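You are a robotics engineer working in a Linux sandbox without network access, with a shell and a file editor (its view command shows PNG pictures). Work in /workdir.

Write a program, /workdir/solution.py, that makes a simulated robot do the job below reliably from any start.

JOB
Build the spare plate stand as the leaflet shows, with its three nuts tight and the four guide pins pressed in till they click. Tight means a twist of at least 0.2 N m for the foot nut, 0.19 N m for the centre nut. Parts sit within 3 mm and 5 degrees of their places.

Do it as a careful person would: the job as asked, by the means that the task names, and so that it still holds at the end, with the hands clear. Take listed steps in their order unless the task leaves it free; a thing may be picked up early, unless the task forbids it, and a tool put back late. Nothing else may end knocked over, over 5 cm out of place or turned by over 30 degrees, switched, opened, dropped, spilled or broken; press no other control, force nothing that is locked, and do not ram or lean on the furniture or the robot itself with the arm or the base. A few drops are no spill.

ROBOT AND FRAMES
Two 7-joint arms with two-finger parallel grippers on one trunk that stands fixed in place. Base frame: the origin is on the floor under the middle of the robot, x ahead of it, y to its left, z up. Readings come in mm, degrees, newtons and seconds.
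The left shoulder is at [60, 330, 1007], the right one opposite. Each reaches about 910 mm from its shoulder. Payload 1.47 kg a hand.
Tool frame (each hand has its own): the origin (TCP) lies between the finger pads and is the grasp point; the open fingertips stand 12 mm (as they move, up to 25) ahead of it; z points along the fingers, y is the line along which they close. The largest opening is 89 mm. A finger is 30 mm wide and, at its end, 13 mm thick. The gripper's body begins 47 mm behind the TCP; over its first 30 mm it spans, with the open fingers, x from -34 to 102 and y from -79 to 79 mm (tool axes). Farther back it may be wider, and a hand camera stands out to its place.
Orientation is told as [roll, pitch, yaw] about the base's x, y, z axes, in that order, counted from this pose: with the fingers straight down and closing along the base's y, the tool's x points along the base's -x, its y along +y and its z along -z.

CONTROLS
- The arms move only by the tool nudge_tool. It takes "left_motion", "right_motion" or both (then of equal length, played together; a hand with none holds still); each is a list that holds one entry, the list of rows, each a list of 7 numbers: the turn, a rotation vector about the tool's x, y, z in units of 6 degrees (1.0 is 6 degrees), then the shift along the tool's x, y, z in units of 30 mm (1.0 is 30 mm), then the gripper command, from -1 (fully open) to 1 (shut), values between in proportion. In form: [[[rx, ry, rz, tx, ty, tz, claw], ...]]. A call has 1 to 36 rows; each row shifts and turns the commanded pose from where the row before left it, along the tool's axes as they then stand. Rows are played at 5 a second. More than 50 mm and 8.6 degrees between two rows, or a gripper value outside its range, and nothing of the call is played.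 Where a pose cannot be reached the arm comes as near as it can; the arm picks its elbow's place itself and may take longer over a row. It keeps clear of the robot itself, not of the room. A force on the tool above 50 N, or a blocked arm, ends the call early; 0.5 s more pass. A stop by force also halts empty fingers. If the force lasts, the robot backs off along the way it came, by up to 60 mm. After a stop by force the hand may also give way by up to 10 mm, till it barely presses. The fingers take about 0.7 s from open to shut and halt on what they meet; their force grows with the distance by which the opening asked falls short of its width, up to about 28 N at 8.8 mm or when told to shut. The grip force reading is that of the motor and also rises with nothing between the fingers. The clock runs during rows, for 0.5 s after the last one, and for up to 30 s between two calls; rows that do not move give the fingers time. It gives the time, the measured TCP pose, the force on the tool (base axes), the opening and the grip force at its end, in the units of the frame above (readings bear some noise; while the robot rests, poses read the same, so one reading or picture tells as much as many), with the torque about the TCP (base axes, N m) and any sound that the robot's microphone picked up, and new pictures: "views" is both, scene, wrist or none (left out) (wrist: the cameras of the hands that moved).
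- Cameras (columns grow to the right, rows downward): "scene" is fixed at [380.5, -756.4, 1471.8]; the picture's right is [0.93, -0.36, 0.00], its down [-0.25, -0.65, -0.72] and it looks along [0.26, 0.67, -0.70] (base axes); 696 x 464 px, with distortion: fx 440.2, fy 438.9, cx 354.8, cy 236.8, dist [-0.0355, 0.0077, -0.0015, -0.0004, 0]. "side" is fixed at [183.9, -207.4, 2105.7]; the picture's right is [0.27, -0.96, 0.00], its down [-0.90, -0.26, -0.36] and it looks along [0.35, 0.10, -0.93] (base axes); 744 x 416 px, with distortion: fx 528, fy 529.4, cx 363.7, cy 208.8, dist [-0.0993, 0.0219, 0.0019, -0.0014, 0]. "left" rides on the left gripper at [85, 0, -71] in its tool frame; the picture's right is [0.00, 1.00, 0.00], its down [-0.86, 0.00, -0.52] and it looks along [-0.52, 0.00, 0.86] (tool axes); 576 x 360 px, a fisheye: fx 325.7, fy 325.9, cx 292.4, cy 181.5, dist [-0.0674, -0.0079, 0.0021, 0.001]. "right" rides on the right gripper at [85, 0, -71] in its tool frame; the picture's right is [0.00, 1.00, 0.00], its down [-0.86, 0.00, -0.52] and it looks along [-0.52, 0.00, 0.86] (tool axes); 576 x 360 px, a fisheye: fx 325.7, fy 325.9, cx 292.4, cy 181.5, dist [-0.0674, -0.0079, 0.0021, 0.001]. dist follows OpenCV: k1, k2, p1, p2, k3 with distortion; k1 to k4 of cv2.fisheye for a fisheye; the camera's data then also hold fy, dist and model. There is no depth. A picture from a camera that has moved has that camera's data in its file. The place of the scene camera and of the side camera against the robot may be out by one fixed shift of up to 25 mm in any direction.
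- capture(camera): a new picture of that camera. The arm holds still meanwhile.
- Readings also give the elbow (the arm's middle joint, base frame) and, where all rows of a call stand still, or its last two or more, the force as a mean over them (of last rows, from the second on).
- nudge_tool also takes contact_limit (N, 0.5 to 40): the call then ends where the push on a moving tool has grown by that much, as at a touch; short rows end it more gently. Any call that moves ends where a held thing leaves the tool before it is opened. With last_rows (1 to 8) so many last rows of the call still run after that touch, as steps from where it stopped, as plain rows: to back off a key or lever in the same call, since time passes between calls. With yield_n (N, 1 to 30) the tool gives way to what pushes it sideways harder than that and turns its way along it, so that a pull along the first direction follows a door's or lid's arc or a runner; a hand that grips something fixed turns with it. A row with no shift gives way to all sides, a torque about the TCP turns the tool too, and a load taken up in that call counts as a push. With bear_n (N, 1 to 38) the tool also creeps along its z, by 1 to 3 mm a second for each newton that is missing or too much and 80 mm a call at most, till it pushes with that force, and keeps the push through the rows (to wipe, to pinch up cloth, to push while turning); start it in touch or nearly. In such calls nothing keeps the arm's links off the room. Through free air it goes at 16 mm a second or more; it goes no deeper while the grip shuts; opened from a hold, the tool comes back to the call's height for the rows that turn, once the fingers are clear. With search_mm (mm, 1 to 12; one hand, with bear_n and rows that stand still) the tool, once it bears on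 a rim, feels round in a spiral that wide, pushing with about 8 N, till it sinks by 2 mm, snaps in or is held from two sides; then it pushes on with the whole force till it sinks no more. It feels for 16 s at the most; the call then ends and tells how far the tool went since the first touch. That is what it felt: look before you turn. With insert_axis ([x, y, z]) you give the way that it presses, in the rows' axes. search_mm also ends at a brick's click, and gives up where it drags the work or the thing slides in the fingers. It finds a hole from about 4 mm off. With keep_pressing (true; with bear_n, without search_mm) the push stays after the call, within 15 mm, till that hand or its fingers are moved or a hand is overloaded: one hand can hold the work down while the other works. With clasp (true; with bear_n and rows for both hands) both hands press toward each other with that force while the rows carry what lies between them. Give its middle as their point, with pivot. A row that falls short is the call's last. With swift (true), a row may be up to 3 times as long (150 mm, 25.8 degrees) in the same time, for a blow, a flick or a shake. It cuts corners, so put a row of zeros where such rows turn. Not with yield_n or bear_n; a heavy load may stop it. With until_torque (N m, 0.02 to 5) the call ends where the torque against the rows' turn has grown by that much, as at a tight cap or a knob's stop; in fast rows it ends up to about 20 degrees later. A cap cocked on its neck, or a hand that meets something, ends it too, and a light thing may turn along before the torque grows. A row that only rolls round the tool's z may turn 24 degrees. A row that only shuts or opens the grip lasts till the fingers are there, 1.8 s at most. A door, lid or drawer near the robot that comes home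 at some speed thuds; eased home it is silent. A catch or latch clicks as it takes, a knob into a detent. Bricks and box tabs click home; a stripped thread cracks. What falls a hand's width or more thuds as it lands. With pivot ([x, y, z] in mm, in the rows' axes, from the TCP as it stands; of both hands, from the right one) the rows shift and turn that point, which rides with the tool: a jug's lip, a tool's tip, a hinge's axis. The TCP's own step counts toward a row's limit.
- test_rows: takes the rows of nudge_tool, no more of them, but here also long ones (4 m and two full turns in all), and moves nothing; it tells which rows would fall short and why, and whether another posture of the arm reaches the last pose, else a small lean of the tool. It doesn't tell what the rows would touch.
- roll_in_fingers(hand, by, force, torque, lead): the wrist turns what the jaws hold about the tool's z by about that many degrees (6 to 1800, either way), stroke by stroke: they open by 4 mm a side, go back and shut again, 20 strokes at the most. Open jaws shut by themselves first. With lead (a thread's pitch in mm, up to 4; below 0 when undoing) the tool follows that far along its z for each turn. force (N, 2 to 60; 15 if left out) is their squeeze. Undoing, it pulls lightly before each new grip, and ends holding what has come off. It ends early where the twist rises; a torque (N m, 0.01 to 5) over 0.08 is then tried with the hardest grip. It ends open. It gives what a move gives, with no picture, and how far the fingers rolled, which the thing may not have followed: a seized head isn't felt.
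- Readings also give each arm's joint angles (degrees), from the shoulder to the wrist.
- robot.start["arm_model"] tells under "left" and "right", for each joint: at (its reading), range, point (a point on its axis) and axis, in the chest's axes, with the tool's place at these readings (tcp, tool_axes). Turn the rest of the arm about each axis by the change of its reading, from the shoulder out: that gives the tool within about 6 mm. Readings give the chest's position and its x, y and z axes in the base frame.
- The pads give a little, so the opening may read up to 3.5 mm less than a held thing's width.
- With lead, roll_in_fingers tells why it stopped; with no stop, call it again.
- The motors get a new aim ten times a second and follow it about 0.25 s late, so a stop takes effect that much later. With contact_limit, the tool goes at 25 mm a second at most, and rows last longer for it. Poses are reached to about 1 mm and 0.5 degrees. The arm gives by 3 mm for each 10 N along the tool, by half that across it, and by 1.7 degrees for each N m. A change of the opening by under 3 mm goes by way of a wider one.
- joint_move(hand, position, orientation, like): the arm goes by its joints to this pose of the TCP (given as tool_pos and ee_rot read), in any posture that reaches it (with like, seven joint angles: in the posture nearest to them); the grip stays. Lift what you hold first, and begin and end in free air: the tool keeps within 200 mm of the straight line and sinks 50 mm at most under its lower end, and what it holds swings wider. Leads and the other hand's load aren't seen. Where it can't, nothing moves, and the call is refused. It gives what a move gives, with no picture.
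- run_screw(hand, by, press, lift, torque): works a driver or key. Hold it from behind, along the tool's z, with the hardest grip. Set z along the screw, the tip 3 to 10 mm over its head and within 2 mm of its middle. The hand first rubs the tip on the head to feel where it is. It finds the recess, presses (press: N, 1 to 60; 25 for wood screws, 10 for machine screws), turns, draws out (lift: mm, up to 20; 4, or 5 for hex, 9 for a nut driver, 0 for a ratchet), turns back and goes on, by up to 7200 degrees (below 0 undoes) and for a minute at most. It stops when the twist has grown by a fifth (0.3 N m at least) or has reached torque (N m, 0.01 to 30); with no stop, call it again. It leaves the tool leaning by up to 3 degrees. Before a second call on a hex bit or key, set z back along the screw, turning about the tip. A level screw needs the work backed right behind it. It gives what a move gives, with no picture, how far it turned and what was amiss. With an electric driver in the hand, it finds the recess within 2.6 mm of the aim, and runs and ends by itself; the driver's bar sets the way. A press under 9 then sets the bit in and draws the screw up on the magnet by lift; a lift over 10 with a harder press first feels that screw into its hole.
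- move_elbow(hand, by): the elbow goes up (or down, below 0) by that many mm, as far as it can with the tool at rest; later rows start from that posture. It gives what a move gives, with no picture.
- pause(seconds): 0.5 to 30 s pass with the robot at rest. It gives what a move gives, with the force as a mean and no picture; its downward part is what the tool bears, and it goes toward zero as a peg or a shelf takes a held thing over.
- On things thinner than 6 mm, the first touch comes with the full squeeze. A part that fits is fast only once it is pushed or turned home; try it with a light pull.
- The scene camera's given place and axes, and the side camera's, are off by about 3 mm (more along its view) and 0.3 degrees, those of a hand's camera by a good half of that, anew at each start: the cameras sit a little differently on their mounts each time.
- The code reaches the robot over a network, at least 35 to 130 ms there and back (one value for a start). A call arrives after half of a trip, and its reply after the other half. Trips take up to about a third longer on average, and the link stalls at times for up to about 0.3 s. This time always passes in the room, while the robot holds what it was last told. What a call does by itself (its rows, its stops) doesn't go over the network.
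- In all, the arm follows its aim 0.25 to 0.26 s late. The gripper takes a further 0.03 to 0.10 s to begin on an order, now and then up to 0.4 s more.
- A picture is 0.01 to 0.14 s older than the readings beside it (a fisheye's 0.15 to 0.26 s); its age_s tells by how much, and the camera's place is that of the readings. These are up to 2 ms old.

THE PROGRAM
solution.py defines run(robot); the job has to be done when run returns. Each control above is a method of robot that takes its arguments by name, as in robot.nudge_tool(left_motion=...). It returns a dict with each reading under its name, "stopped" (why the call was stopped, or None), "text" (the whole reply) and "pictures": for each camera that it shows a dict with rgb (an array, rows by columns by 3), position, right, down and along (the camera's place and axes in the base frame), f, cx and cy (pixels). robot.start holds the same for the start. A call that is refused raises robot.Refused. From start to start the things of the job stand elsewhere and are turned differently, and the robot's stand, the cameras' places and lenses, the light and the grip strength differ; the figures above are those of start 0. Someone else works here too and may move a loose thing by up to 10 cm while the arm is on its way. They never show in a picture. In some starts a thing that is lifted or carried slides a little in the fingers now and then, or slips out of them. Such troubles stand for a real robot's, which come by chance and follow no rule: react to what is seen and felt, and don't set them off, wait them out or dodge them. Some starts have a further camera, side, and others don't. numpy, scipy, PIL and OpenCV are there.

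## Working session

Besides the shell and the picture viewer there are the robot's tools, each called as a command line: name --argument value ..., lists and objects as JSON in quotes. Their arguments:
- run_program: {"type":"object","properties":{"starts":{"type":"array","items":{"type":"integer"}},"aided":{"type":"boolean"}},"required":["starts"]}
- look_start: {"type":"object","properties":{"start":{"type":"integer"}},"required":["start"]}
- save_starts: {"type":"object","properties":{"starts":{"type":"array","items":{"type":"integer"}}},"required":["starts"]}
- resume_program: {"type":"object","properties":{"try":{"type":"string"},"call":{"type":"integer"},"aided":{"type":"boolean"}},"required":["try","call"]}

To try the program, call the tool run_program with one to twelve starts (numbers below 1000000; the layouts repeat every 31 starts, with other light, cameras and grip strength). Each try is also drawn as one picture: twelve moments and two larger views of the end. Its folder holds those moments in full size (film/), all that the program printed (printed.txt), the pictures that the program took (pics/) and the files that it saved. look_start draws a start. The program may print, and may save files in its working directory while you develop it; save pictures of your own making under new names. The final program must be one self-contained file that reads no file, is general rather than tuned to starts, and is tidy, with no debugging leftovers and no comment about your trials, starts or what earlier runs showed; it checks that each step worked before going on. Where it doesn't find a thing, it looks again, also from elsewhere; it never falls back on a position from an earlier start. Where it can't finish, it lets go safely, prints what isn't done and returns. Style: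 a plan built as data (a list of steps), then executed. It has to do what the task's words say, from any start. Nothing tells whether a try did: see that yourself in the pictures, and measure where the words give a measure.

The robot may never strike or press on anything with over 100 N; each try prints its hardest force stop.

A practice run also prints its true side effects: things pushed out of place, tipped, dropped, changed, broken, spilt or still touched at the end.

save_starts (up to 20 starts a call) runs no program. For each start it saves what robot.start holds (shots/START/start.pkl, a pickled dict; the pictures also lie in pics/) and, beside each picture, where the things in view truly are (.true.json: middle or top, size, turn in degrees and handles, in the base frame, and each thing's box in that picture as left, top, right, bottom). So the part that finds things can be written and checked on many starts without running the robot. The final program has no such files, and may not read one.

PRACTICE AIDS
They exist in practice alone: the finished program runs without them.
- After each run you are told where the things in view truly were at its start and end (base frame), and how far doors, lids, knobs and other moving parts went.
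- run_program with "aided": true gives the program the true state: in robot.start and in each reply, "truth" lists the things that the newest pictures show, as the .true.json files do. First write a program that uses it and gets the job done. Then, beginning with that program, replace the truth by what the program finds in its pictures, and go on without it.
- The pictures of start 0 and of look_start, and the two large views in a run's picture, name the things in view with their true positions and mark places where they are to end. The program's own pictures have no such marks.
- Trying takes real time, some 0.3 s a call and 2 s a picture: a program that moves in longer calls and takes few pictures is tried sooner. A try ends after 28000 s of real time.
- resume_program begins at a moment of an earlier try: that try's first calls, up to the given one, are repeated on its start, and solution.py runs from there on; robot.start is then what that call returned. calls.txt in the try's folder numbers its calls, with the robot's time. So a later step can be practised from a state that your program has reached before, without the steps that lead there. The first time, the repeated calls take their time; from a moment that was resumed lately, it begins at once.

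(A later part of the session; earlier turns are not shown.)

```bash
cd /workdir; cat dev/load.py dev/pt.py dev/vt.py /tmp/p1.py; cat dev/e7.py; cat dev/lib1.py | head -150; ls runs; ls start0/pics
```

```text
import glob,types,sys,os
def source(upto='z'):
    return ''.join(open(f).read() for f in sorted(glob.glob('/workdir/dev/src/*.py')) if os.path.basename(f)[0]<=upto)
def load(upto='z'):
    open('/tmp/sol_dev.py','w').write(source(upto))
    sys.path.insert(0,'/tmp'); import importlib; sys.dont_write_bytecode=True
    return importlib.import_module('sol_dev')
import sys; sys.path.insert(0,'/workdir/dev'); sys.path.insert(0,'/workdir')
from load import load; load(globals().get('UPTO','z'))
from sol_dev import *
import time,os
os.chdir('/workdir')
from tt import truth
np.set_printoptions(precision=1,suppress=True,linewidth=170)
names={'stand base':BASE,'stand column':COLUMN,'stand slide':SLIDE,'nest carrier':CARRIER,'nest rail':RAIL,'foot nut':FOOT_NUT,'centre nut':CENTRE_NUT,'guide pin':PIN,'parts holder':HOLDER,'wooden rest':REST,'leaflet':LEAFLET}
def bench_of(s):
    b=Bench(); tr=truth(s); B=[t for t in tr if t['name']=='stand base'][0]['centre']
    if not any(t['name']=='leaflet' for t in tr): tr.append(dict(name='leaflet',centre=[B[0]+254,B[1]-290,0],foot_top_z=[740],yaw=-90))
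    if not any(t['name']=='parts holder' for t in tr): tr.append(dict(name='parts holder',centre=[B[0],B[1]-405,0],foot_top_z=[740],yaw=-90))
    for t in tr:
        if t['name'] in names:
            k=names[t['name']]; z=t['centre'][2]-8.5 if k is CARRIER else 740
            b.things.append(Thing(k,frame(t['centre'][:2]+[z],0 if k.is_round else t['yaw']),k not in(BASE,LEAFLET)))
    b.xs=(B[0]-130,B[0]+370); b.ys=(B[1]-580,B[1]+480)
    b.room+=block((b.xs[1],b.xs[1]+200),(-1500,1500),(0,2000)); b.things.append(Thing(LEAFLET_BOARD,b.all(LEAFLET)[0].pose,False))
    return b
import sys; sys.path.insert(0,'/workdir/dev')
from load import load; load(globals().get('UPTO','c'))
from sol_dev import *
import pickle,time
np.set_printoptions(precision=2,suppress=True,linewidth=170)
def fingers(w): return union(block((-16,16),(s*w/2,s*(w/2+15)),(-25,15))+block((-16,16),(s*w/2,s*(w/2+32)),(-50,-15)) for s in(1,-1))
names={'stand base':BASE,'stand column':COLUMN,'stand slide':SLIDE,'nest carrier':CARRIER,'nest rail':RAIL,'foot nut':FOOT_NUT,'centre nut':CENTRE_NUT,'guide pin':PIN,'parts holder':HOLDER,'wooden rest':REST,'leaflet':LEAFLET}
def tpose(t): return frame(t['centre'][:2]+[t['foot_top_z'][0]],t['yaw'])
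def overlay(v,kind,P,size=420,others=None,dots=True):
    px=v.project(apply(P,kind.skin)); lo,hi=px.min(0)-8,px.max(0)+8; c=(lo+hi)/2; sc=min(size/(hi-lo).max(),10)
    M=np.array([[sc,0,size/2-sc*c[0]],[0,sc,size/2-sc*c[1]]])
    im=cv2.warpAffine(np.clip((v.image**2-4),0,255).astype(np.uint8)[...,::-1],M,(size,size),flags=cv2.INTER_CUBIC).copy()
    pts,_=outline(kind,P,v,others or Solids())
    if dots:
      for p in v.project(apply(P,pts)): cv2.circle(im,tuple(np.round((M@np.r_[p,1])*16).astype(int)),14,(255,0,255) if kind not in(PIN,) else (255,255,0),-1,cv2.LINE_AA,4)
    return im
def sheet(ims,cols,f='/tmp/a.png'):
    ims=list(ims)
    while len(ims)%cols: ims.append(ims[0]*0)
    cv2.imwrite(f,np.vstack([np.hstack(ims[i:i+cols]) for i in range(0,len(ims),cols)]))
def loadrun(run):
    out,tr=pickle.load(open(f'/workdir/runs/{run}/data.pkl','rb'))
    V=[(o[0],o[1],View(o[2],fingers(o[4]).at(o[3]),np.eye(4))) for o in out]
    B=tpose([t for t in tr if t['name']=='stand base'][0])
    for h in HANDS:
        m,P,sup=calibrate(B,[v for t,hh,v in V if hh==h and t=='cal'],Solids())
        for t,hh,v in V:
            if hh==h: v.mount=m
    return V,tr,P
UPTO='f'; exec(open('/workdir/dev/pt.py').read())
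SE=[(COLUMN,(0,0,13),21),(FOOT_NUT,(78,0,25),9),(FOOT_NUT,(-78,0,25),9),(SLIDE,(0,0,94),55),(CARRIER,(0,0,162),23),(CENTRE_NUT,(0,0,176),9),(RAIL,(0,31.5,172),7),(RAIL,(0,-31.5,172),7)]+[(PIN,(x,y,166),9) for x,y in corners(62,50)]
for s in map(int,sys.argv[1:]):
    b=bench_of(s); B=b.all(BASE)[0].pose; t0=time.time(); out=''
    for k,o,e in SE:
        goal=B@frame(o); out+=f' {k.name[:3]}:'
        if k is FOOT_NUT and o[0]>0:
            sl=b.all(SLIDE)[0]
            def arc(*but):
                return min((st[2]-st[3] if st else 0) for st in (plan_strokes(b,k,B@frame((x,0,19)),*but) for x in (78,-78)))
            a0,a1=arc(),arc(sl)
            if a0<50 and a1>a0:
                m=plan_staging(b,sl,lambda:arc()>=min(a1,50),rod(220,(0,50),pair(178)).at(B)); out+=f'(SL {a0:.0f}>{a1:.0f} '+(str(m.goal[:2,3]-B[:2,3]) if m else 'NONE')+')'
                if m: sl.pose=m.goal
        for it in range(4):
            m=plan_move(b,b.all(k,True),goal,e+20)
            if not m: t=b.all(k,True)[0]; out+='NONE'; break
            t=m.thing; pit=tool_angles(m.grip.pose)[1]
            if m.purpose!='fit' or abs(pit)>33 or m.cost>8: out+=f'{m.hand[0]}{pit:.0f}'+('x' if m.grip.width>75 else '')+f'/{m.cost:.0f}'
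            if m.purpose=='fit': break
            out+='>'+m.purpose+str(m.goal[:2,3])+'>'
            t.pose=m.goal if m.purpose=='stage' else t.pose@frame(yaw=wrap(2*tool_angles(m.grip.pose)[0])/2)
        t.pose=goal@frame((0,0,-6 if k is FOOT_NUT else -4 if k is CENTRE_NUT else -3 if k is PIN else 0)); t.loose=False
        if 'nut' in k.name:
            st=plan_strokes(b,k,t.pose,t); out+='[NONE]' if not st else f'[{st[0][0]}{tool_angles(st[1].pose)[1]:.0f} {st[2]-st[3]:.0f}]'
    print(s,out,f'{time.time()-t0:.0f}s',flush=True)
CAM=np.array([85,0,-71.])
def aimed(t,dist,yaw,pitch):
    T=tool((0,0,0),yaw,pitch); T[:3,3]=np.array(t,float)-T[:3,:3]@(CAM+dist*np.array([-0.42,0,0.907])); return T
def run(robot):
    g=Rig(robot); out=[]; truth={}
    def tr(r):
        for t in r.get('truth',[]): truth[(t['name'],tuple(t['centre']))]=t
    tr(robot.start)
    get=lambda n:[np.array(t['centre']) for t in truth.values() if t['name']==n]
    B=get('stand base')[0]
    def shot(h,T,tag,twice=False):
        ps=g.line(h,T,48,8.4); r=g.play(h,ps+[T]*2,views='wrist' if len(ps)<34 else 'none')
        if twice and h in r['pictures']: out.append((tag+'0',h,r['pictures'][h],g.pose(h),g.last[h+'_gripper_width'],T))
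        r=g.play(h,[T]*8,views='wrist'); tr(r); out.append((tag,h,r['pictures'][h],g.pose(h),g.last[h+'_gripper_width'],T))
    for h,s in(('left',1),('right',-1)): g.jm(h,tool((400,450*s,1080),180))
    for h,s in(('left',1),('right',-1)):
        for yaw,d,p,dy in ((180,300,15,0),(180,220,0,60),(180+60*s,230,10,0),(180+100*s,230,20,0),(180+100*s,330,0,0),(180,230,30,-40),(180-60*s,230,0,0),(180-110*s,230,10,30),(180-110*s,350,-10,0),(180,400,25,0)):
            shot(h,aimed((B[0],B[1]+dy*s,753),d,yaw,p),'cal',True)
        if h=='left':
            for n,z,d in (('stand slide',800,200),('stand column',860,230),('nest rail',750,220)):
                P=min(get(n),key=lambda p:p[0])
                for yaw,p in((180,20),(100,-5),(250,-5)):
                    g.go(h,shifted(g.aim[h],(0,0,max(0,960-g.aim[h][2,3])))); T=aimed((P[0],P[1],z),d+40,yaw,p); T[2,3]=max(T[2,3],915); shot(h,T,n)
            g.go(h,tool((400,450,1080),180),48)
        else:
            for n,z,d in (('nest carrier',760,210),('guide pin',760,170)):
                P=min(get(n),key=lambda p:p[0])
                for yaw,p in((180,20),(100,-5),(250,-20)):
                    T=aimed((P[0],P[1],z),d,yaw,p); T[2,3]=max(T[2,3],830); shot(h,T,n)
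    pickle.dump((out,list(truth.values())),open('data.pkl','wb'))
import math, time, pickle
import numpy as np, cv2
from scipy.spatial.transform import Rotation
DOWN=np.diag([-1.,1,-1])
def frame(p=(0,0,0),yaw=0,pitch=0,roll=0):
    T=np.eye(4); T[:3,:3]=Rotation.from_euler('xyz',[roll,pitch,yaw],degrees=True).as_matrix(); T[:3,3]=p; return T
def tool(p,yaw=0,pitch=0,roll=0):
    T=frame(p,yaw,pitch,roll); T[:3,:3]=T[:3,:3]@DOWN; return T
def shifted(T,d):
    T=T.copy(); T[:3,3]+=d; return T
inv=np.linalg.inv
def ang(T): return Rotation.from_matrix(T[:3,:3]@DOWN).as_euler('xyz',degrees=True)
def wrap(a): return (a+180)%360-180
def ik(T,side):
    s=1 if side=='right' else -1
    S=np.array([60,-330*s,1007.]); z=T[:3,2]; x=T[:3,0]; P=T[:3,3]-247*z-S
    L1,L2=297.7,351.2
    f=np.array([P[0],P[1],-0.5*np.hypot(P[0],P[1])])
    for _ in range(12):
        u=f-(f@z)*z; u/=np.linalg.norm(u); W=P-76*u
        d=np.linalg.norm(W); dd=min(d,L1+L2-1e-3); az=math.atan2(W[1],W[0]); el=math.asin(W[2]/d)
        a1=math.acos((L1*L1+dd*dd-L2*L2)/(2*L1*dd)); a2=math.acos((L2*L2+dd*dd-L1*L1)/(2*L2*dd))
        fe=el-a2-math.radians(12.75); f=np.array([math.cos(fe)*math.cos(az),math.cos(fe)*math.sin(az),math.sin(fe)])
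    n=np.array([-math.sin(az),math.cos(az),0]); a6=np.cross(u,z); 
    j=[s*math.degrees(az),90-math.degrees(el+a1)-10.16,0,math.degrees(a1+a2)+10.16+12.75,
       s*math.degrees(math.atan2(np.cross(n,a6)@f,n@a6)),math.degrees(math.acos(f@z)),s*math.degrees(math.atan2(np.cross(u,x)@z,u@x))]
    return d,np.array(j)
class Rig:
    def __init__(s,robot):
        s.r=robot; s.last=robot.start; s.log=[]
        s.aim={h:s.pose(h) for h in('left','right')}
        s.claw={h:float(np.clip(1-s.last[h+'_gripper_width']/44.5,-1,1)) if s.last[h+'_finger_force']<3 else 1. for h in('left','right')}
    def pose(s,h):
        r=s.last; a=r[h+'_ee_rot']; return tool(r[h+'_tool_pos'],a[2],a[1],a[0])
    def show(s,h,tag=''):
        r=s.last; print(f"{tag:10s} t{r['time']}",r[h+'_tool_pos'],r[h+'_ee_rot'],'F',r[h+'_ft_force'],'T',r[h+'_torque'],'w',r[h+'_gripper_width'],r[h+'_finger_force'],(r['stopped'] or '')[:110],
          [l for l in r['text'].split('\n') if not l.startswith(('left_','right_','time','chest','stopped in','left joints','right joints'))] or '')
    def play(s,h,poses,claws=None,**k):
        for i in range(0,len(poses),36):
            rows=[];A=s.aim[h]
            for n,B in enumerate(poses[i:i+36]):
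                D=inv(A)@B; A=B
                if claws is not None: s.claw[h]=claws[i+n]
                rows.append([float(v) for v in list(Rotation.from_matrix(D[:3,:3]).as_rotvec(degrees=True)/6)+list(D[:3,3]/30)+[s.claw[h]]])
            s.last=s.r.nudge_tool(**{h+'_motion':[rows]},**k)
            if s.last['stopped'] or 'bear_n' in k or 'yield_n' in k:
                s.aim[h]=s.pose(h); return s.last
            s.aim[h]=A
        return s.last
    def line(s,h,B,step=40,turn=8):
        A=s.aim[h]; a,b=ang(A),ang(B); sy=330 if h=='left' else -330
        for v,T in((a,A),(b,B)):
            mid=180+math.degrees(math.atan2(T[1,3]-sy,T[0,3]-60)); v[2]=mid+wrap(v[2]-mid)
        n=max(1,math.ceil(max(np.linalg.norm(B[:3,3]-A[:3,3])/step,np.linalg.norm(b-a)/turn)))
        return [tool(A[:3,3]+(B[:3,3]-A[:3,3])*t,*(a+(b-a)*t)[::-1]) for t in np.arange(1,n+1)/n]
    def go(s,h,B,step=40,turn=8,tag='go',**k):
        s.play(h,s.line(h,B,step,turn),**k); s.show(h,tag)
    def up(s,h,d,step=30,**k): s.go(h,shifted(s.aim[h],(0,0,d)),step,tag='up%g'%d,**k)
    def settle(s,h,B,n=3):
        s.play(h,s.line(h,B,15))
        for _ in range(n):
            e=B[:3,3]-s.pose(h)[:3,3]
            if np.linalg.norm(e[:2])<0.3 and abs(e[2])<.7: break
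            s.play(h,[shifted(s.aim[h],e)])
        s.show(h,'settle')
    def grip(s,h,w):
        s.claw[h]=float(np.clip(1-w/44.5,-1,1)); s.play(h,[s.aim[h]]); s.show(h,'grip')
    def jm(s,h,T):
        d,j=ik(T,h); s.last=s.r.joint_move(hand=h,position=[float(v) for v in T[:3,3]],orientation=[float(v) for v in ang(T)],like=[float(v) for v in j]); s.aim[h]=T; s.show(h,'jm'); print(np.round(j),s.last[h+'_joint angles'])
    def snap(s,cam,name=''):
        r=s.r.capture(camera=cam); s.log.append((name,cam,r,s.last.copy())); pickle.dump(s.log,open('log.pkl','wb')); return r
    def truth(s,name):
        print('TRUTH',[{k:v for k,v in t.items() if k not in('size',)} for t in s.r.capture(camera='side')['truth'] if t['name'] in name])
def grasp(G,yaw,pitch,g):
    T=tool(G,yaw,pitch); T[:3,3]-=T[:3,:3]@np.array(g,float); return T
def low_grasp(xy,zlow,yaw,pitch,tip=25,e=None):
    th=math.radians(abs(pitch)); sg=1 if pitch<0 else -1
    if e is None: e=15*(1-abs(pitch)/45)
    T=tool((0,0,0),yaw,pitch); out=tool((0,0,0),yaw)[:3,0]*sg
    corner=np.array([xy[0],xy[1],zlow])+out*e
    T[:3,3]=corner-T[:3,:3]@np.array([15*sg,0,tip]); return T
003_start6
004_start6
005_start6
006_start6
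007_start6
008_start6
009_start6
010_start0
010_start11
010_start28
010_start4
011_start25
011_start9
000_left.json
000_left.png
000_right.json
000_right.png
000_scene.json
000_scene.png
000_side.json
000_side.png
```

View /workdir/start0/pics/000_scene.png

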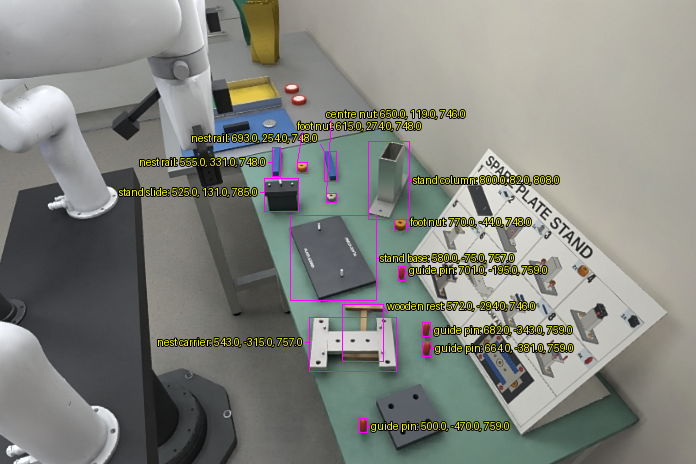

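```bash
cd /workdir; cat dev/e5.py dev/e6.py; cat runs/009_start6/printed.txt | cut -c1-260 | head -60; ls runs/010_start0 runs/010_start0/pics | head -60; ls *.png /tmp/*.png
```

```text
def about(T,c,deg):
    A=frame(c); return A@frame(yaw=deg)@inv(A)@T
def run(robot):
    g=Rig(robot); h='right'
    g.jm(h,tool((520,-300,1000),180))
    def n(rows,tag,**k):
        g.last=robot.nudge_tool(right_motion=[rows],**k); g.show(h,tag)
    n([[0,0,0,0.004,0.0014,0,-1]]*36,'4.3,1.5')
    n([[0,0,0.004,0,0,0.002,-1]]*36,'.86deg, z2.2')
    n([[0,0,0,0.0104,0.016,0,-1]]*36,'11.2,17.3')
    g.jm(h,tool((520,-300,1000),180))
    c=(520,-300,1000); P=lambda a,z=1000: about(low_grasp(c,z,180,-25),c,a)
    g.go(h,P(40))
    for k in range(2):
        g.play(h,([P(40-8*i) for i in range(1,11)]+[P(-40+10*i*0.8) for i in range(1,11)])); g.show(h,'plain')
    for k in range(2):
        g.play(h,([P(40-20*i) for i in range(1,5)]+[P(-40)]+[P(-40+20*i) for i in range(1,5)]+[P(40)])*3,swift=True); g.show(h,'swift')
    for k in range(4):
        g.play(h,[P(40-8*i) for i in range(1,11)]); g.play(h,[P(-40+20*i) for i in range(1,5)],swift=True); g.show(h,'mixed')
CAM=np.array([85,0,-71.])
def campose(p,yaw,pitch):
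    T=tool((0,0,0),yaw,pitch); T[:3,3]=np.array(p,float)-T[:3,:3]@CAM; return T
def aimed(t,dist,yaw,pitch):
    T=tool((0,0,0),yaw,pitch); T[:3,3]=np.array(t,float)-T[:3,:3]@(CAM+dist*np.array([-0.42,0,0.907])); return T
def run(robot):
    t0=time.time()
    g=Rig(robot); out=[]; truth={}
    def tr(r):
        for t in r.get('truth',[]): truth[(t['name'],tuple(t['centre']))]=t
    tr(robot.start)
    B=np.array([t['centre'] for t in truth.values() if t['name']=='stand base'][0])
    def shot(h,T,tag):
        if T is not None: 
            ps=g.line(h,T,48,8.4); g.play(h,ps+[T]*2)
        r=robot.capture(camera=h); tr(r); out.append((tag,h,r['pictures'][h],g.pose(h),g.last[h+'_gripper_width']))
    for h,s in(('left',1),('right',-1)):
        g.jm(h,campose((620,330*s,1280),180,31)); g.play(h,[g.aim[h]]); shot(h,None,'high')
    for h,vs in (('left',[(60,340),(170,220),(150,20),(20,130)]),('right',[(20,-450),(0,-280),(110,-130)])):
        for dx,dy in vs: shot(h,campose((B[0]+dx,B[1]+dy,1140),180,31),'low')
        s=1 if h=='left' else -1
        for yaw in (180,180+90*s,180-90*s):
            shot(h,aimed((B[0],B[1]+30*s,753),300,yaw,15),'cal')
        if h=='left': g.go(h,tool((400,450,1080),180),48)
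    pickle.dump((out,list(truth.values())),open('data.pkl','wb'))
    print('real',time.time()-t0,time.time())
jm         t3.7 [519.7, -300.1, 1000.0] [0.1, 0.0, 179.9] F [0.7, 0.7, -0.4] T [0.01, 0.0, -0.01] w 88.7 0.1  
[  4.  -3.   0. 115.   0.  68.   4.] [11.6, -2.8, -7.7, 114.6, -0.5, 68.2, 4.2]
4.3,1.5    t11.5 [524.2, -299.5, 999.9] [0.1, 0.0, 180.0] F [-0.2, 0.3, -0.5] T [-0.02, 0.04, 0.02] w 88.7 0.0  
.86deg, z2.2 t19.3 [523.8, -300.4, 996.3] [0.1, 0.0, 179.5] F [0.6, 0.2, -0.3] T [0.02, -0.02, -0.02] w 88.7 0.0  
11.2,17.3  t27.0 [533.9, -318.7, 996.5] [0.1, 0.0, 179.5] F [-0.2, -0.5, -0.2] T [-0.02, 0.0, 0.01] w 88.7 0.0  
jm         t28.0 [519.9, -300.0, 999.6] [0.1, 0.0, 179.9] F [-0.5, 0.0, -0.4] T [-0.01, 0.0, -0.03] w 88.7 0.0  
[  4.  -3.   0. 115.   0.  68.   4.] [11.5, -2.8, -7.5, 114.6, -0.5, 68.1, 4.2]
go         t29.7 [523.3, -298.5, 1028.7] [-0.3, -25.0, -139.9] F [1.3, -0.4, 0.2] T [-0.02, 0.08, 0.0] w 88.7 0.1  
plain      t34.3 [523.7, -297.2, 1028.1] [-0.2, -25.2, -139.6] F [-0.8, 0.0, -0.9] T [-0.01, -0.02, 0.03] w 88.7 0.0  
plain      t38.9 [523.5, -297.3, 1029.6] [-0.2, -25.0, -140.1] F [0.1, 0.1, 0.0] T [0.0, -0.01, -0.01] w 88.7 0.0  
swift      t45.5 [523.1, -298.2, 1028.2] [-0.1, -25.1, -139.9] F [-0.9, -0.9, 0.2] T [0.0, 0.01, 0.02] w 88.7 0.1  
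swift      t52.0 [523.3, -297.9, 1029.5] [0.0, -24.9, -140.0] F [0.0, 0.0, 0.8] T [0.01, -0.03, -0.03] w 88.7 0.1  
mixed      t56.2 [523.3, -298.0, 1028.9] [0.2, -25.0, -140.1] F [0.3, 0.9, -0.5] T [0.0, 0.0, -0.02] w 88.7 0.1  
mixed      t60.1 [524.3, -298.1, 1028.7] [-0.2, -24.8, -139.9] F [-0.3, -1.2, 0.3] T [-0.01, 0.02, 0.02] w 88.7 0.1  
mixed      t64.0 [524.1, -298.7, 1027.5] [-0.4, -25.0, -139.7] F [0.6, -0.7, -0.8] T [0.01, 0.0, 0.02] w 88.7 0.1  
mixed      t68.1 [524.8, -297.1, 1029.0] [0.0, -25.2, -139.7] F [-0.3, 0.1, 0.4] T [0.02, -0.02, 0.01] w 88.7 0.1  
runs/010_start0:
calls.txt
data.pkl
film
film.png
pics
printed.txt
solution.py

runs/010_start0/pics:
000_left.json
000_left.png
000_right.json
000_right.png
000_scene.json
000_scene.png
000_side.json
000_side.png
003_left.json
003_left.png
007_right.json
007_right.png
009_left.json
009_left.png
011_left.json
011_left.png
014_left.json
014_left.png
016_left.json
016_left.png
018_left.json
018_left.png
021_left.json
021_left.png
024_left.json
024_left.png
028_right.json
028_right.png
030_right.json
030_right.png
032_right.json
032_right.png
035_right.json
035_right.png
037_right.json
037_right.png
040_right.json
040_right.png
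/tmp/a.png
/tmp/b.png
/tmp/c.png
/tmp/m0.png
/tmp/m1.png
/tmp/m2.png
/tmp/m3.pngls: cannot access '*.png': No such file or directory
```

```bash
cd /workdir; cat dev/mont.py; python dev/mont.py /tmp/a.png 4 0.8 runs/010_start11/pics/0{03,07,09,11,14,16,28,30}_*.png 2>&1 | tail -3; cat shots/0/pics/000_scene.true.json | head -c 3000
```

```text
import sys,cv2,numpy as np,os
# usage: mont.py out cols scale files...
out,cols,sc=sys.argv[1],int(sys.argv[2]),float(sys.argv[3]); fs=sys.argv[4:]
ims=[]
for f in fs:
    im=cv2.imread(f); im=cv2.resize(im,None,fx=sc,fy=sc,interpolation=cv2.INTER_CUBIC if sc>1 else cv2.INTER_AREA)
    cv2.putText(im,os.path.basename(f)[:-4],(4,16),0,0.55,(0,255,255),1); ims.append(im)
H=max(i.shape[0] for i in ims);W=max(i.shape[1] for i in ims)
ims=[cv2.copyMakeBorder(i,0,H-i.shape[0],0,W-i.shape[1],0) for i in ims]
while len(ims)%cols: ims.append(ims[0]*0)
cv2.imwrite(out,np.vstack([np.hstack(ims[r:r+cols]) for r in range(0,len(ims),cols)]))
{"time_s": 0.0, "things": [{"name": "stand column", "centre": [800.0, 82.0, 808.0], "size": [190.0, 56.0, 136.0], "yaw": 49.0, "tilt": 0, "foot_top_z": [740.0, 876.0], "box": [368, 141, 409, 219]}, {"name": "stand slide", "centre": [525.0, 131.0, 785.0], "size": [81.0, 43.0, 91.0], "yaw": 162.0, "tilt": 0, "foot_top_z": [740.0, 831.0], "box": [264, 178, 298, 211]}, {"name": "nest carrier", "centre": [543.0, -315.0, 757.0], "size": [154.0, 120.0, 17.0], "yaw": 159.0, "tilt": 9, "foot_top_z": [740.0, 775.0], "box": [309, 317, 396, 371]}, {"name": "nest rail", "centre": [693.0, 254.0, 748.0], "size": [122.0, 18.0, 16.0], "yaw": -101.0, "tilt": 0, "foot_top_z": [740.0, 756.0], "box": [324, 151, 336, 181]}, {"name": "nest rail", "centre": [555.0, 331.0, 748.0], "size": [122.0, 18.0, 16.0], "yaw": -107.0, "tilt":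 0, "foot_top_z": [740.0, 756.0], "box": [272, 147, 280, 176]}, {"name": "foot nut", "centre": [770.0, -44.0, 748.0], "size": [28.0, 28.0, 16.0], "yaw": 28.0, "tilt": 0, "foot_top_z": [740.0, 756.0], "box": [394, 219, 406, 231]}, {"name": "foot nut", "centre": [615.0, 274.0, 748.0], "size": [28.0, 28.0, 16.0], "yaw": 13.0, "tilt": 0, "foot_top_z": [740.0, 756.0], "box": [297, 162, 307, 173]}, {"name": "centre nut", "centre": [650.0, 119.0, 746.0], "size": [26.0, 26.0, 13.0], "yaw": -31.0, "tilt": 0, "foot_top_z": [740.0, 753.0], "box": [326, 193, 336, 202]}, {"name": "guide pin", "centre": [682.0, -343.0, 759.0], "size": [14.0, 14.0, 39.0], "yaw": -19.0, "tilt": 0, "foot_top_z": [740.0, 779.0], "box": [422, 322, 430, 336]}, {"name": "guide pin", "centre": [701.0, -195.0, 759.0], "size": [14.0, 14.0, 39.0], "yaw": 42.0, "tilt": 0, "foot_top_z": [740.0, 779.0], "box": [398, 266, 405, 280]}, {"name": "guide pin", "centre": [500.0, -470.0, 759.0], "size": [14.0, 14.0, 39.0], "yaw": -7.0, "tilt": 0, "foot_top_z": [740.0, 779.0], "box": [359, 418, 367, 432]}, {"name": "guide pin", "centre": [664.0, -381.0, 759.0], "size": [14.0, 14.0, 39.0], "yaw": 179.0, "tilt": 0, "foot_top_z": [740.0, 779.0], "box": [422, 341, 431, 356]}, {"name": "stand base", "centre": [580.0, -75.0, 757.0], "size": [230.0, 130.0, 34.0], "yaw": -90.0, "tilt": 0, "foot_top_z": [740.0, 774.0], "box": [290, 215, 376, 300]}, {"name": "wooden rest", "centre": [572.0, -294.0, 746.0], "size": [122.0, 76.0, 12.0], "yaw": -114.0, "tilt": 0, "foot_top_z": [740.0, 752.0], "box": [342, 304, 383, 361]}]}
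```

View /tmp/a.png

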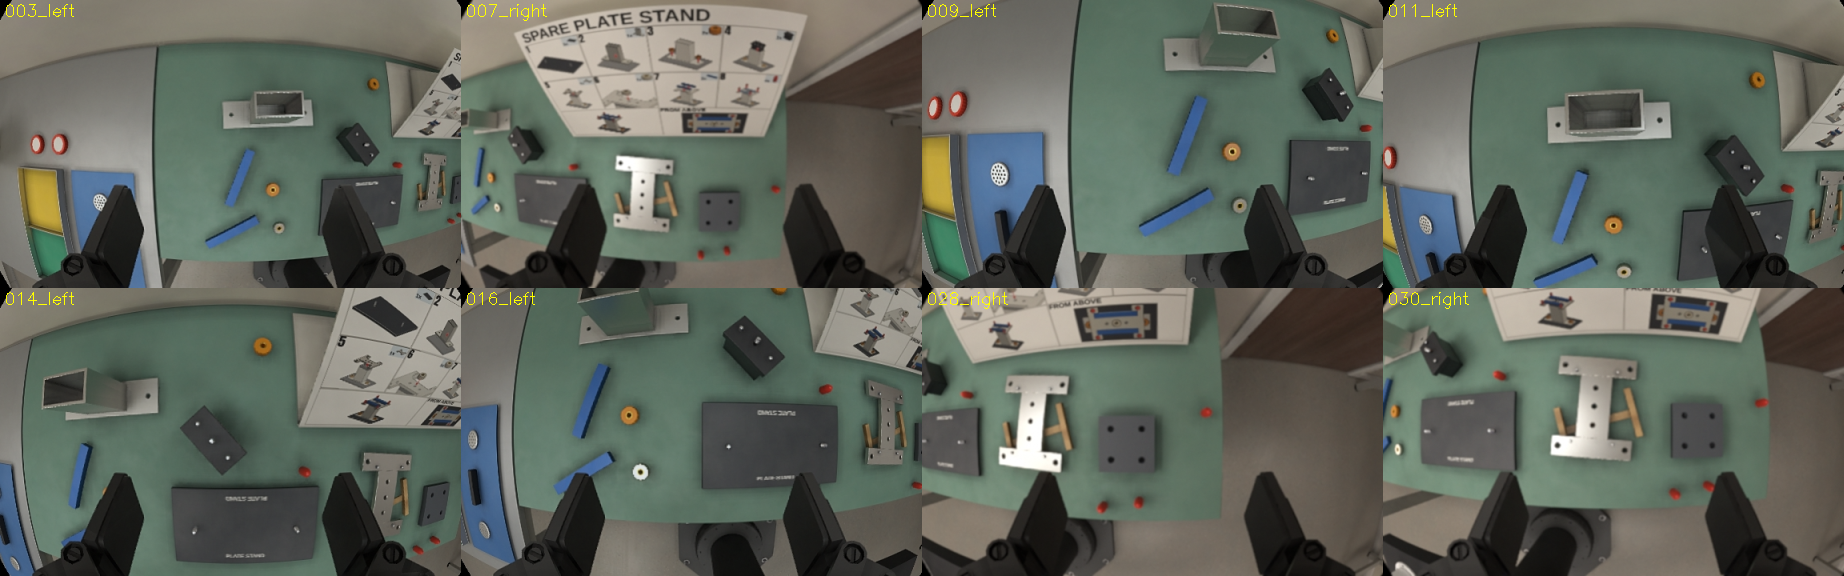

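```bash
cd /workdir; cat dev/e4.py; cut -c1-250 runs/008_start6/printed.txt | tail -32; head -8 runs/008_start6/calls.txt; tail -3 runs/008_start6/calls.txt; cat runs/007_start6/printed.txt | cut -c1-250 | tail -12
```

```text
def about(T,c,deg):
    A=frame(c); return A@frame(yaw=deg)@inv(A)@T
def run(robot):
    t0=time.time()
    g=Rig(robot); h='right'
    c=(530,-3,765)
    g.grip(h,38)
    z=765.0
    P=lambda a,z: about(low_grasp(c,z+2,90,-25),c,a)
    g.settle(h,P(40,z))
    wo=1-38/44.5
    for k in range(30):
        dz=80/360*1.0
        g.play(h,[g.aim[h]]+[P(40-8*i,z-dz*i/10) for i in range(1,11)],[1]*11,until_torque=0.15); g.show(h,'turn%d'%k)
        z-=dz
        if g.last['stopped']: break
        g.play(h,[g.aim[h]]+[P(-40+20*i,z) for i in range(1,5)],[wo]*5,swift=True); g.show(h,'back')
        if k%3==2:
            t=[t for t in robot.capture(camera='side')['truth'] if t['name']=='foot nut' and abs(t['centre'][1])<20][0]; print(t); z=t['foot_top_z'][0]
            print('real',time.time()-t0)
            if k>=8 and z>=765: break
    g.truth(['foot nut'])
    g.last=robot.pause(seconds=0.5); g.show(h,'pause')
back       t169.8 [531.5, -9.2, 795.0] [0.0, -24.9, 130.4] F [0.8, -0.6, 0.0] T [-0.01, 0.02, -0.02] w 38.4 0.0  
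turn14     t172.8 [525.9, -7.8, 795.7] [-0.2, -25.2, 50.4] F [-2.5, 5.2, 0.7] T [-0.06, -0.06, 0.02] w 28.2 27.5  
back       t175.4 [531.5, -9.3, 795.7] [-0.1, -24.8, 130.3] F [0.0, -0.2, -0.3] T [0.01, -0.02, -0.06] w 38.2 0.2  
{'name': 'foot nut', 'centre': [530.0, -3.0, 769.0], 'size': [28.0, 28.0, 16.0], 'yaw': -164.0, 'tilt': 0, 'foot_top_z': [761.0, 777.0]}
real 100.86067724227905
turn15     t178.6 [525.5, -8.1, 795.7] [-0.1, -25.2, 50.2] F [-1.8, 3.1, -0.3] T [-0.03, -0.02, 0.08] w 27.5 28.6  
back       t181.2 [530.7, -9.7, 795.1] [-0.2, -24.9, 130.4] F [-0.8, -0.1, 0.5] T [-0.05, -0.01, 0.01] w 37.4 0.1  
turn16     t184.3 [525.1, -8.4, 795.4] [-0.3, -25.1, 50.5] F [-3.7, 3.5, 0.2] T [0.01, -0.02, 0.06] w 26.9 27.9  
back       t186.9 [530.9, -10.5, 794.5] [-0.3, -25.0, 130.6] F [0.3, -0.3, 0.0] T [-0.02, -0.02, -0.01] w 38.6 0.1  
turn17     t189.9 [525.4, -8.1, 795.4] [-0.3, -25.2, 50.7] F [-4.1, 2.5, 3.0] T [0.0, -0.02, 0.05] w 28.0 27.7  
back       t192.5 [530.6, -10.0, 794.5] [-0.3, -25.0, 130.7] F [-0.1, -0.7, -0.1] T [-0.01, -0.02, -0.01] w 37.6 0.1  
{'name': 'foot nut', 'centre': [530.0, -3.0, 768.0], 'size': [28.0, 28.0, 16.0], 'yaw': -45.0, 'tilt': 0, 'foot_top_z': [760.0, 776.0]}
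real 132.6953990459442
turn18     t195.6 [525.2, -8.6, 795.2] [-0.1, -25.0, 50.5] F [-3.9, 1.9, 2.4] T [-0.04, 0.04, 0.06] w 28.0 28.2  
back       t198.3 [531.0, -10.1, 794.9] [-0.2, -25.0, 130.6] F [0.2, 0.4, 0.1] T [0.01, -0.02, 0.01] w 37.6 0.1  
turn19     t201.3 [525.5, -7.9, 795.2] [-0.1, -25.3, 50.7] F [-0.3, 3.7, -0.5] T [-0.02, -0.04, 0.01] w 26.6 27.8  
back       t203.7 [530.8, -11.3, 794.1] [-0.2, -24.9, 130.2] F [-0.7, -0.2, 0.0] T [0.0, 0.02, -0.01] w 38.2 0.1  
turn20     t206.7 [524.5, -9.1, 794.8] [-0.2, -25.1, 50.5] F [-3.5, 3.8, 0.2] T [0.04, 0.03, 0.08] w 27.8 28.2  
back       t209.4 [530.5, -11.9, 794.4] [-0.2, -24.7, 130.6] F [-0.3, -0.9, 0.2] T [0.03, -0.02, -0.02] w 37.7 0.0  
{'name': 'foot nut', 'centre': [530.0, -3.0, 768.0], 'size': [28.0, 28.0, 16.0], 'yaw': 75.0, 'tilt': 0, 'foot_top_z': [760.0, 776.0]}
real 160.5018208026886
turn21     t212.6 [524.6, -8.9, 795.4] [0.0, -25.2, 50.5] F [-4.0, 5.5, 0.1] T [0.03, 0.0, 0.05] w 27.8 27.5  
back       t215.3 [531.2, -11.4, 794.8] [-0.2, -24.9, 130.4] F [-0.1, -0.1, -0.4] T [0.0, 0.0, 0.02] w 38.0 0.1  
turn22     t218.5 [524.5, -8.9, 795.5] [-0.1, -25.2, 50.7] F [-3.1, 4.7, -0.1] T [-0.04, -0.08, 0.06] w 27.2 27.6  
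back       t221.3 [530.6, -11.5, 795.4] [-0.1, -24.8, 130.4] F [-0.1, 0.6, 0.1] T [0.01, 0.0, 0.0] w 38.1 0.1  
turn23     t224.4 [524.5, -9.4, 796.6] [0.1, -25.4, 50.8] F [-4.0, 3.5, 4.6] T [0.12, 0.12, 0.1] w 27.6 27.8  
back       t226.6 [530.1, -11.0, 794.9] [0.0, -25.0, 130.4] F [0.0, -0.4, -1.2] T [0.05, -0.01, 0.0] w 38.6 0.1  
{'name': 'foot nut', 'centre': [529.0, -3.0, 767.0], 'size': [28.0, 28.0, 16.0], 'yaw': -165.0, 'tilt': 0, 'foot_top_z': [759.0, 775.0]}
real 194.0946867465973
turn24     t229.1 [529.3, -11.7, 796.3] [-0.3, -25.2, 91.2] F [-0.9, -1.2, 1.1] T [0.07, 0.11, -0.09] w 27.2 28.2 stopped in row 8 (right hand): the torque grew by the amount asked; the commanded pose is now the measured one 
TRUTH [{'name': 'foot nut', 'centre': [645.0, 144.0, 748.0], 'yaw': -22.0, 'tilt': 0, 'foot_top_z': [740.0, 756.0]}, {'name': 'foot nut', 'centre': [529.0, -3.0, 767.0], 'yaw': 165.0, 'tilt': 0, 'foot_top_z': [759.0, 775.0]}]
pause      t230.2 [529.3, -11.7, 796.3] [-0.3, -25.2, 91.4] F [-0.1, -0.6, -1.0] T [0.0, 0.08, -0.16] w 27.2 27.6  
1 3.3 s joint_move
2 6.7 s joint_move
3 9.8 s nudge_tool
4 9.9 s capture
5 11.4 s nudge_tool
6 12.2 s nudge_tool
7 13.0 s nudge_tool
8 13.7 s nudge_tool
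124 229.1 s nudge_tool
125 229.1 s capture
126 230.2 s pause
turn       t84.6 [530.1, -6.6, 801.0] [0.1, -25.2, 90.0] F [-2.3, 0.4, 0.8] T [-0.02, -0.02, 0.01] w 27.6 27.7  
turn       t86.2 [528.0, -5.7, 801.1] [0.1, -25.0, 54.9] F [-3.9, -0.1, -0.1] T [0.01, 0.03, 0.01] w 27.6 27.9  
grip       t87.9 [528.8, -6.4, 800.7] [0.1, -24.9, 54.9] F [0.3, -0.1, 0.0] T [-0.01, -0.01, -0.02] w 37.6 0.0  
TRUTH [{'name': 'foot nut', 'centre': [645.0, 144.0, 748.0], 'yaw': -22.0, 'tilt': 0, 'foot_top_z': [740.0, 756.0]}, {'name': 'foot nut', 'centre': [530.0, -3.0, 773.0], 'yaw': 31.0, 'tilt': 0, 'foot_top_z': [765.0, 781.0]}]
grip       t92.5 [532.0, -5.6, 800.4] [-0.1, -25.1, 124.8] F [-2.1, -0.6, 0.0] T [-0.04, -0.02, 0.04] w 28.0 28.0  
real 59.59156084060669
turn       t94.1 [530.0, -6.2, 800.4] [0.0, -25.2, 89.9] F [-1.6, 2.2, 0.2] T [-0.02, -0.01, 0.03] w 28.0 27.9  
turn       t95.6 [528.0, -5.7, 800.2] [0.0, -25.1, 54.8] F [-2.4, 4.8, -0.8] T [0.02, -0.05, 0.04] w 28.0 28.4  
grip       t97.0 [528.5, -6.1, 800.4] [0.0, -25.1, 54.7] F [-0.6, 1.1, -0.1] T [0.0, 0.03, 0.02] w 37.9 0.2  
TRUTH [{'name': 'foot nut', 'centre': [645.0, 144.0, 748.0], 'yaw': -22.0, 'tilt': 0, 'foot_top_z': [740.0, 756.0]}, {'name': 'foot nut', 'centre': [530.0, -3.0, 773.0], 'yaw': -40.0, 'tilt': 0, 'foot_top_z': [765.0, 781.0]}]
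grip       t100.7 [532.6, -6.6, 799.0] [0.2, -25.0, 125.0] F [-3.2, -1.9, 1.2] T [-0.07, 0.07, 0.01] w 26.8 28.4  
real 73.13383340835571
```

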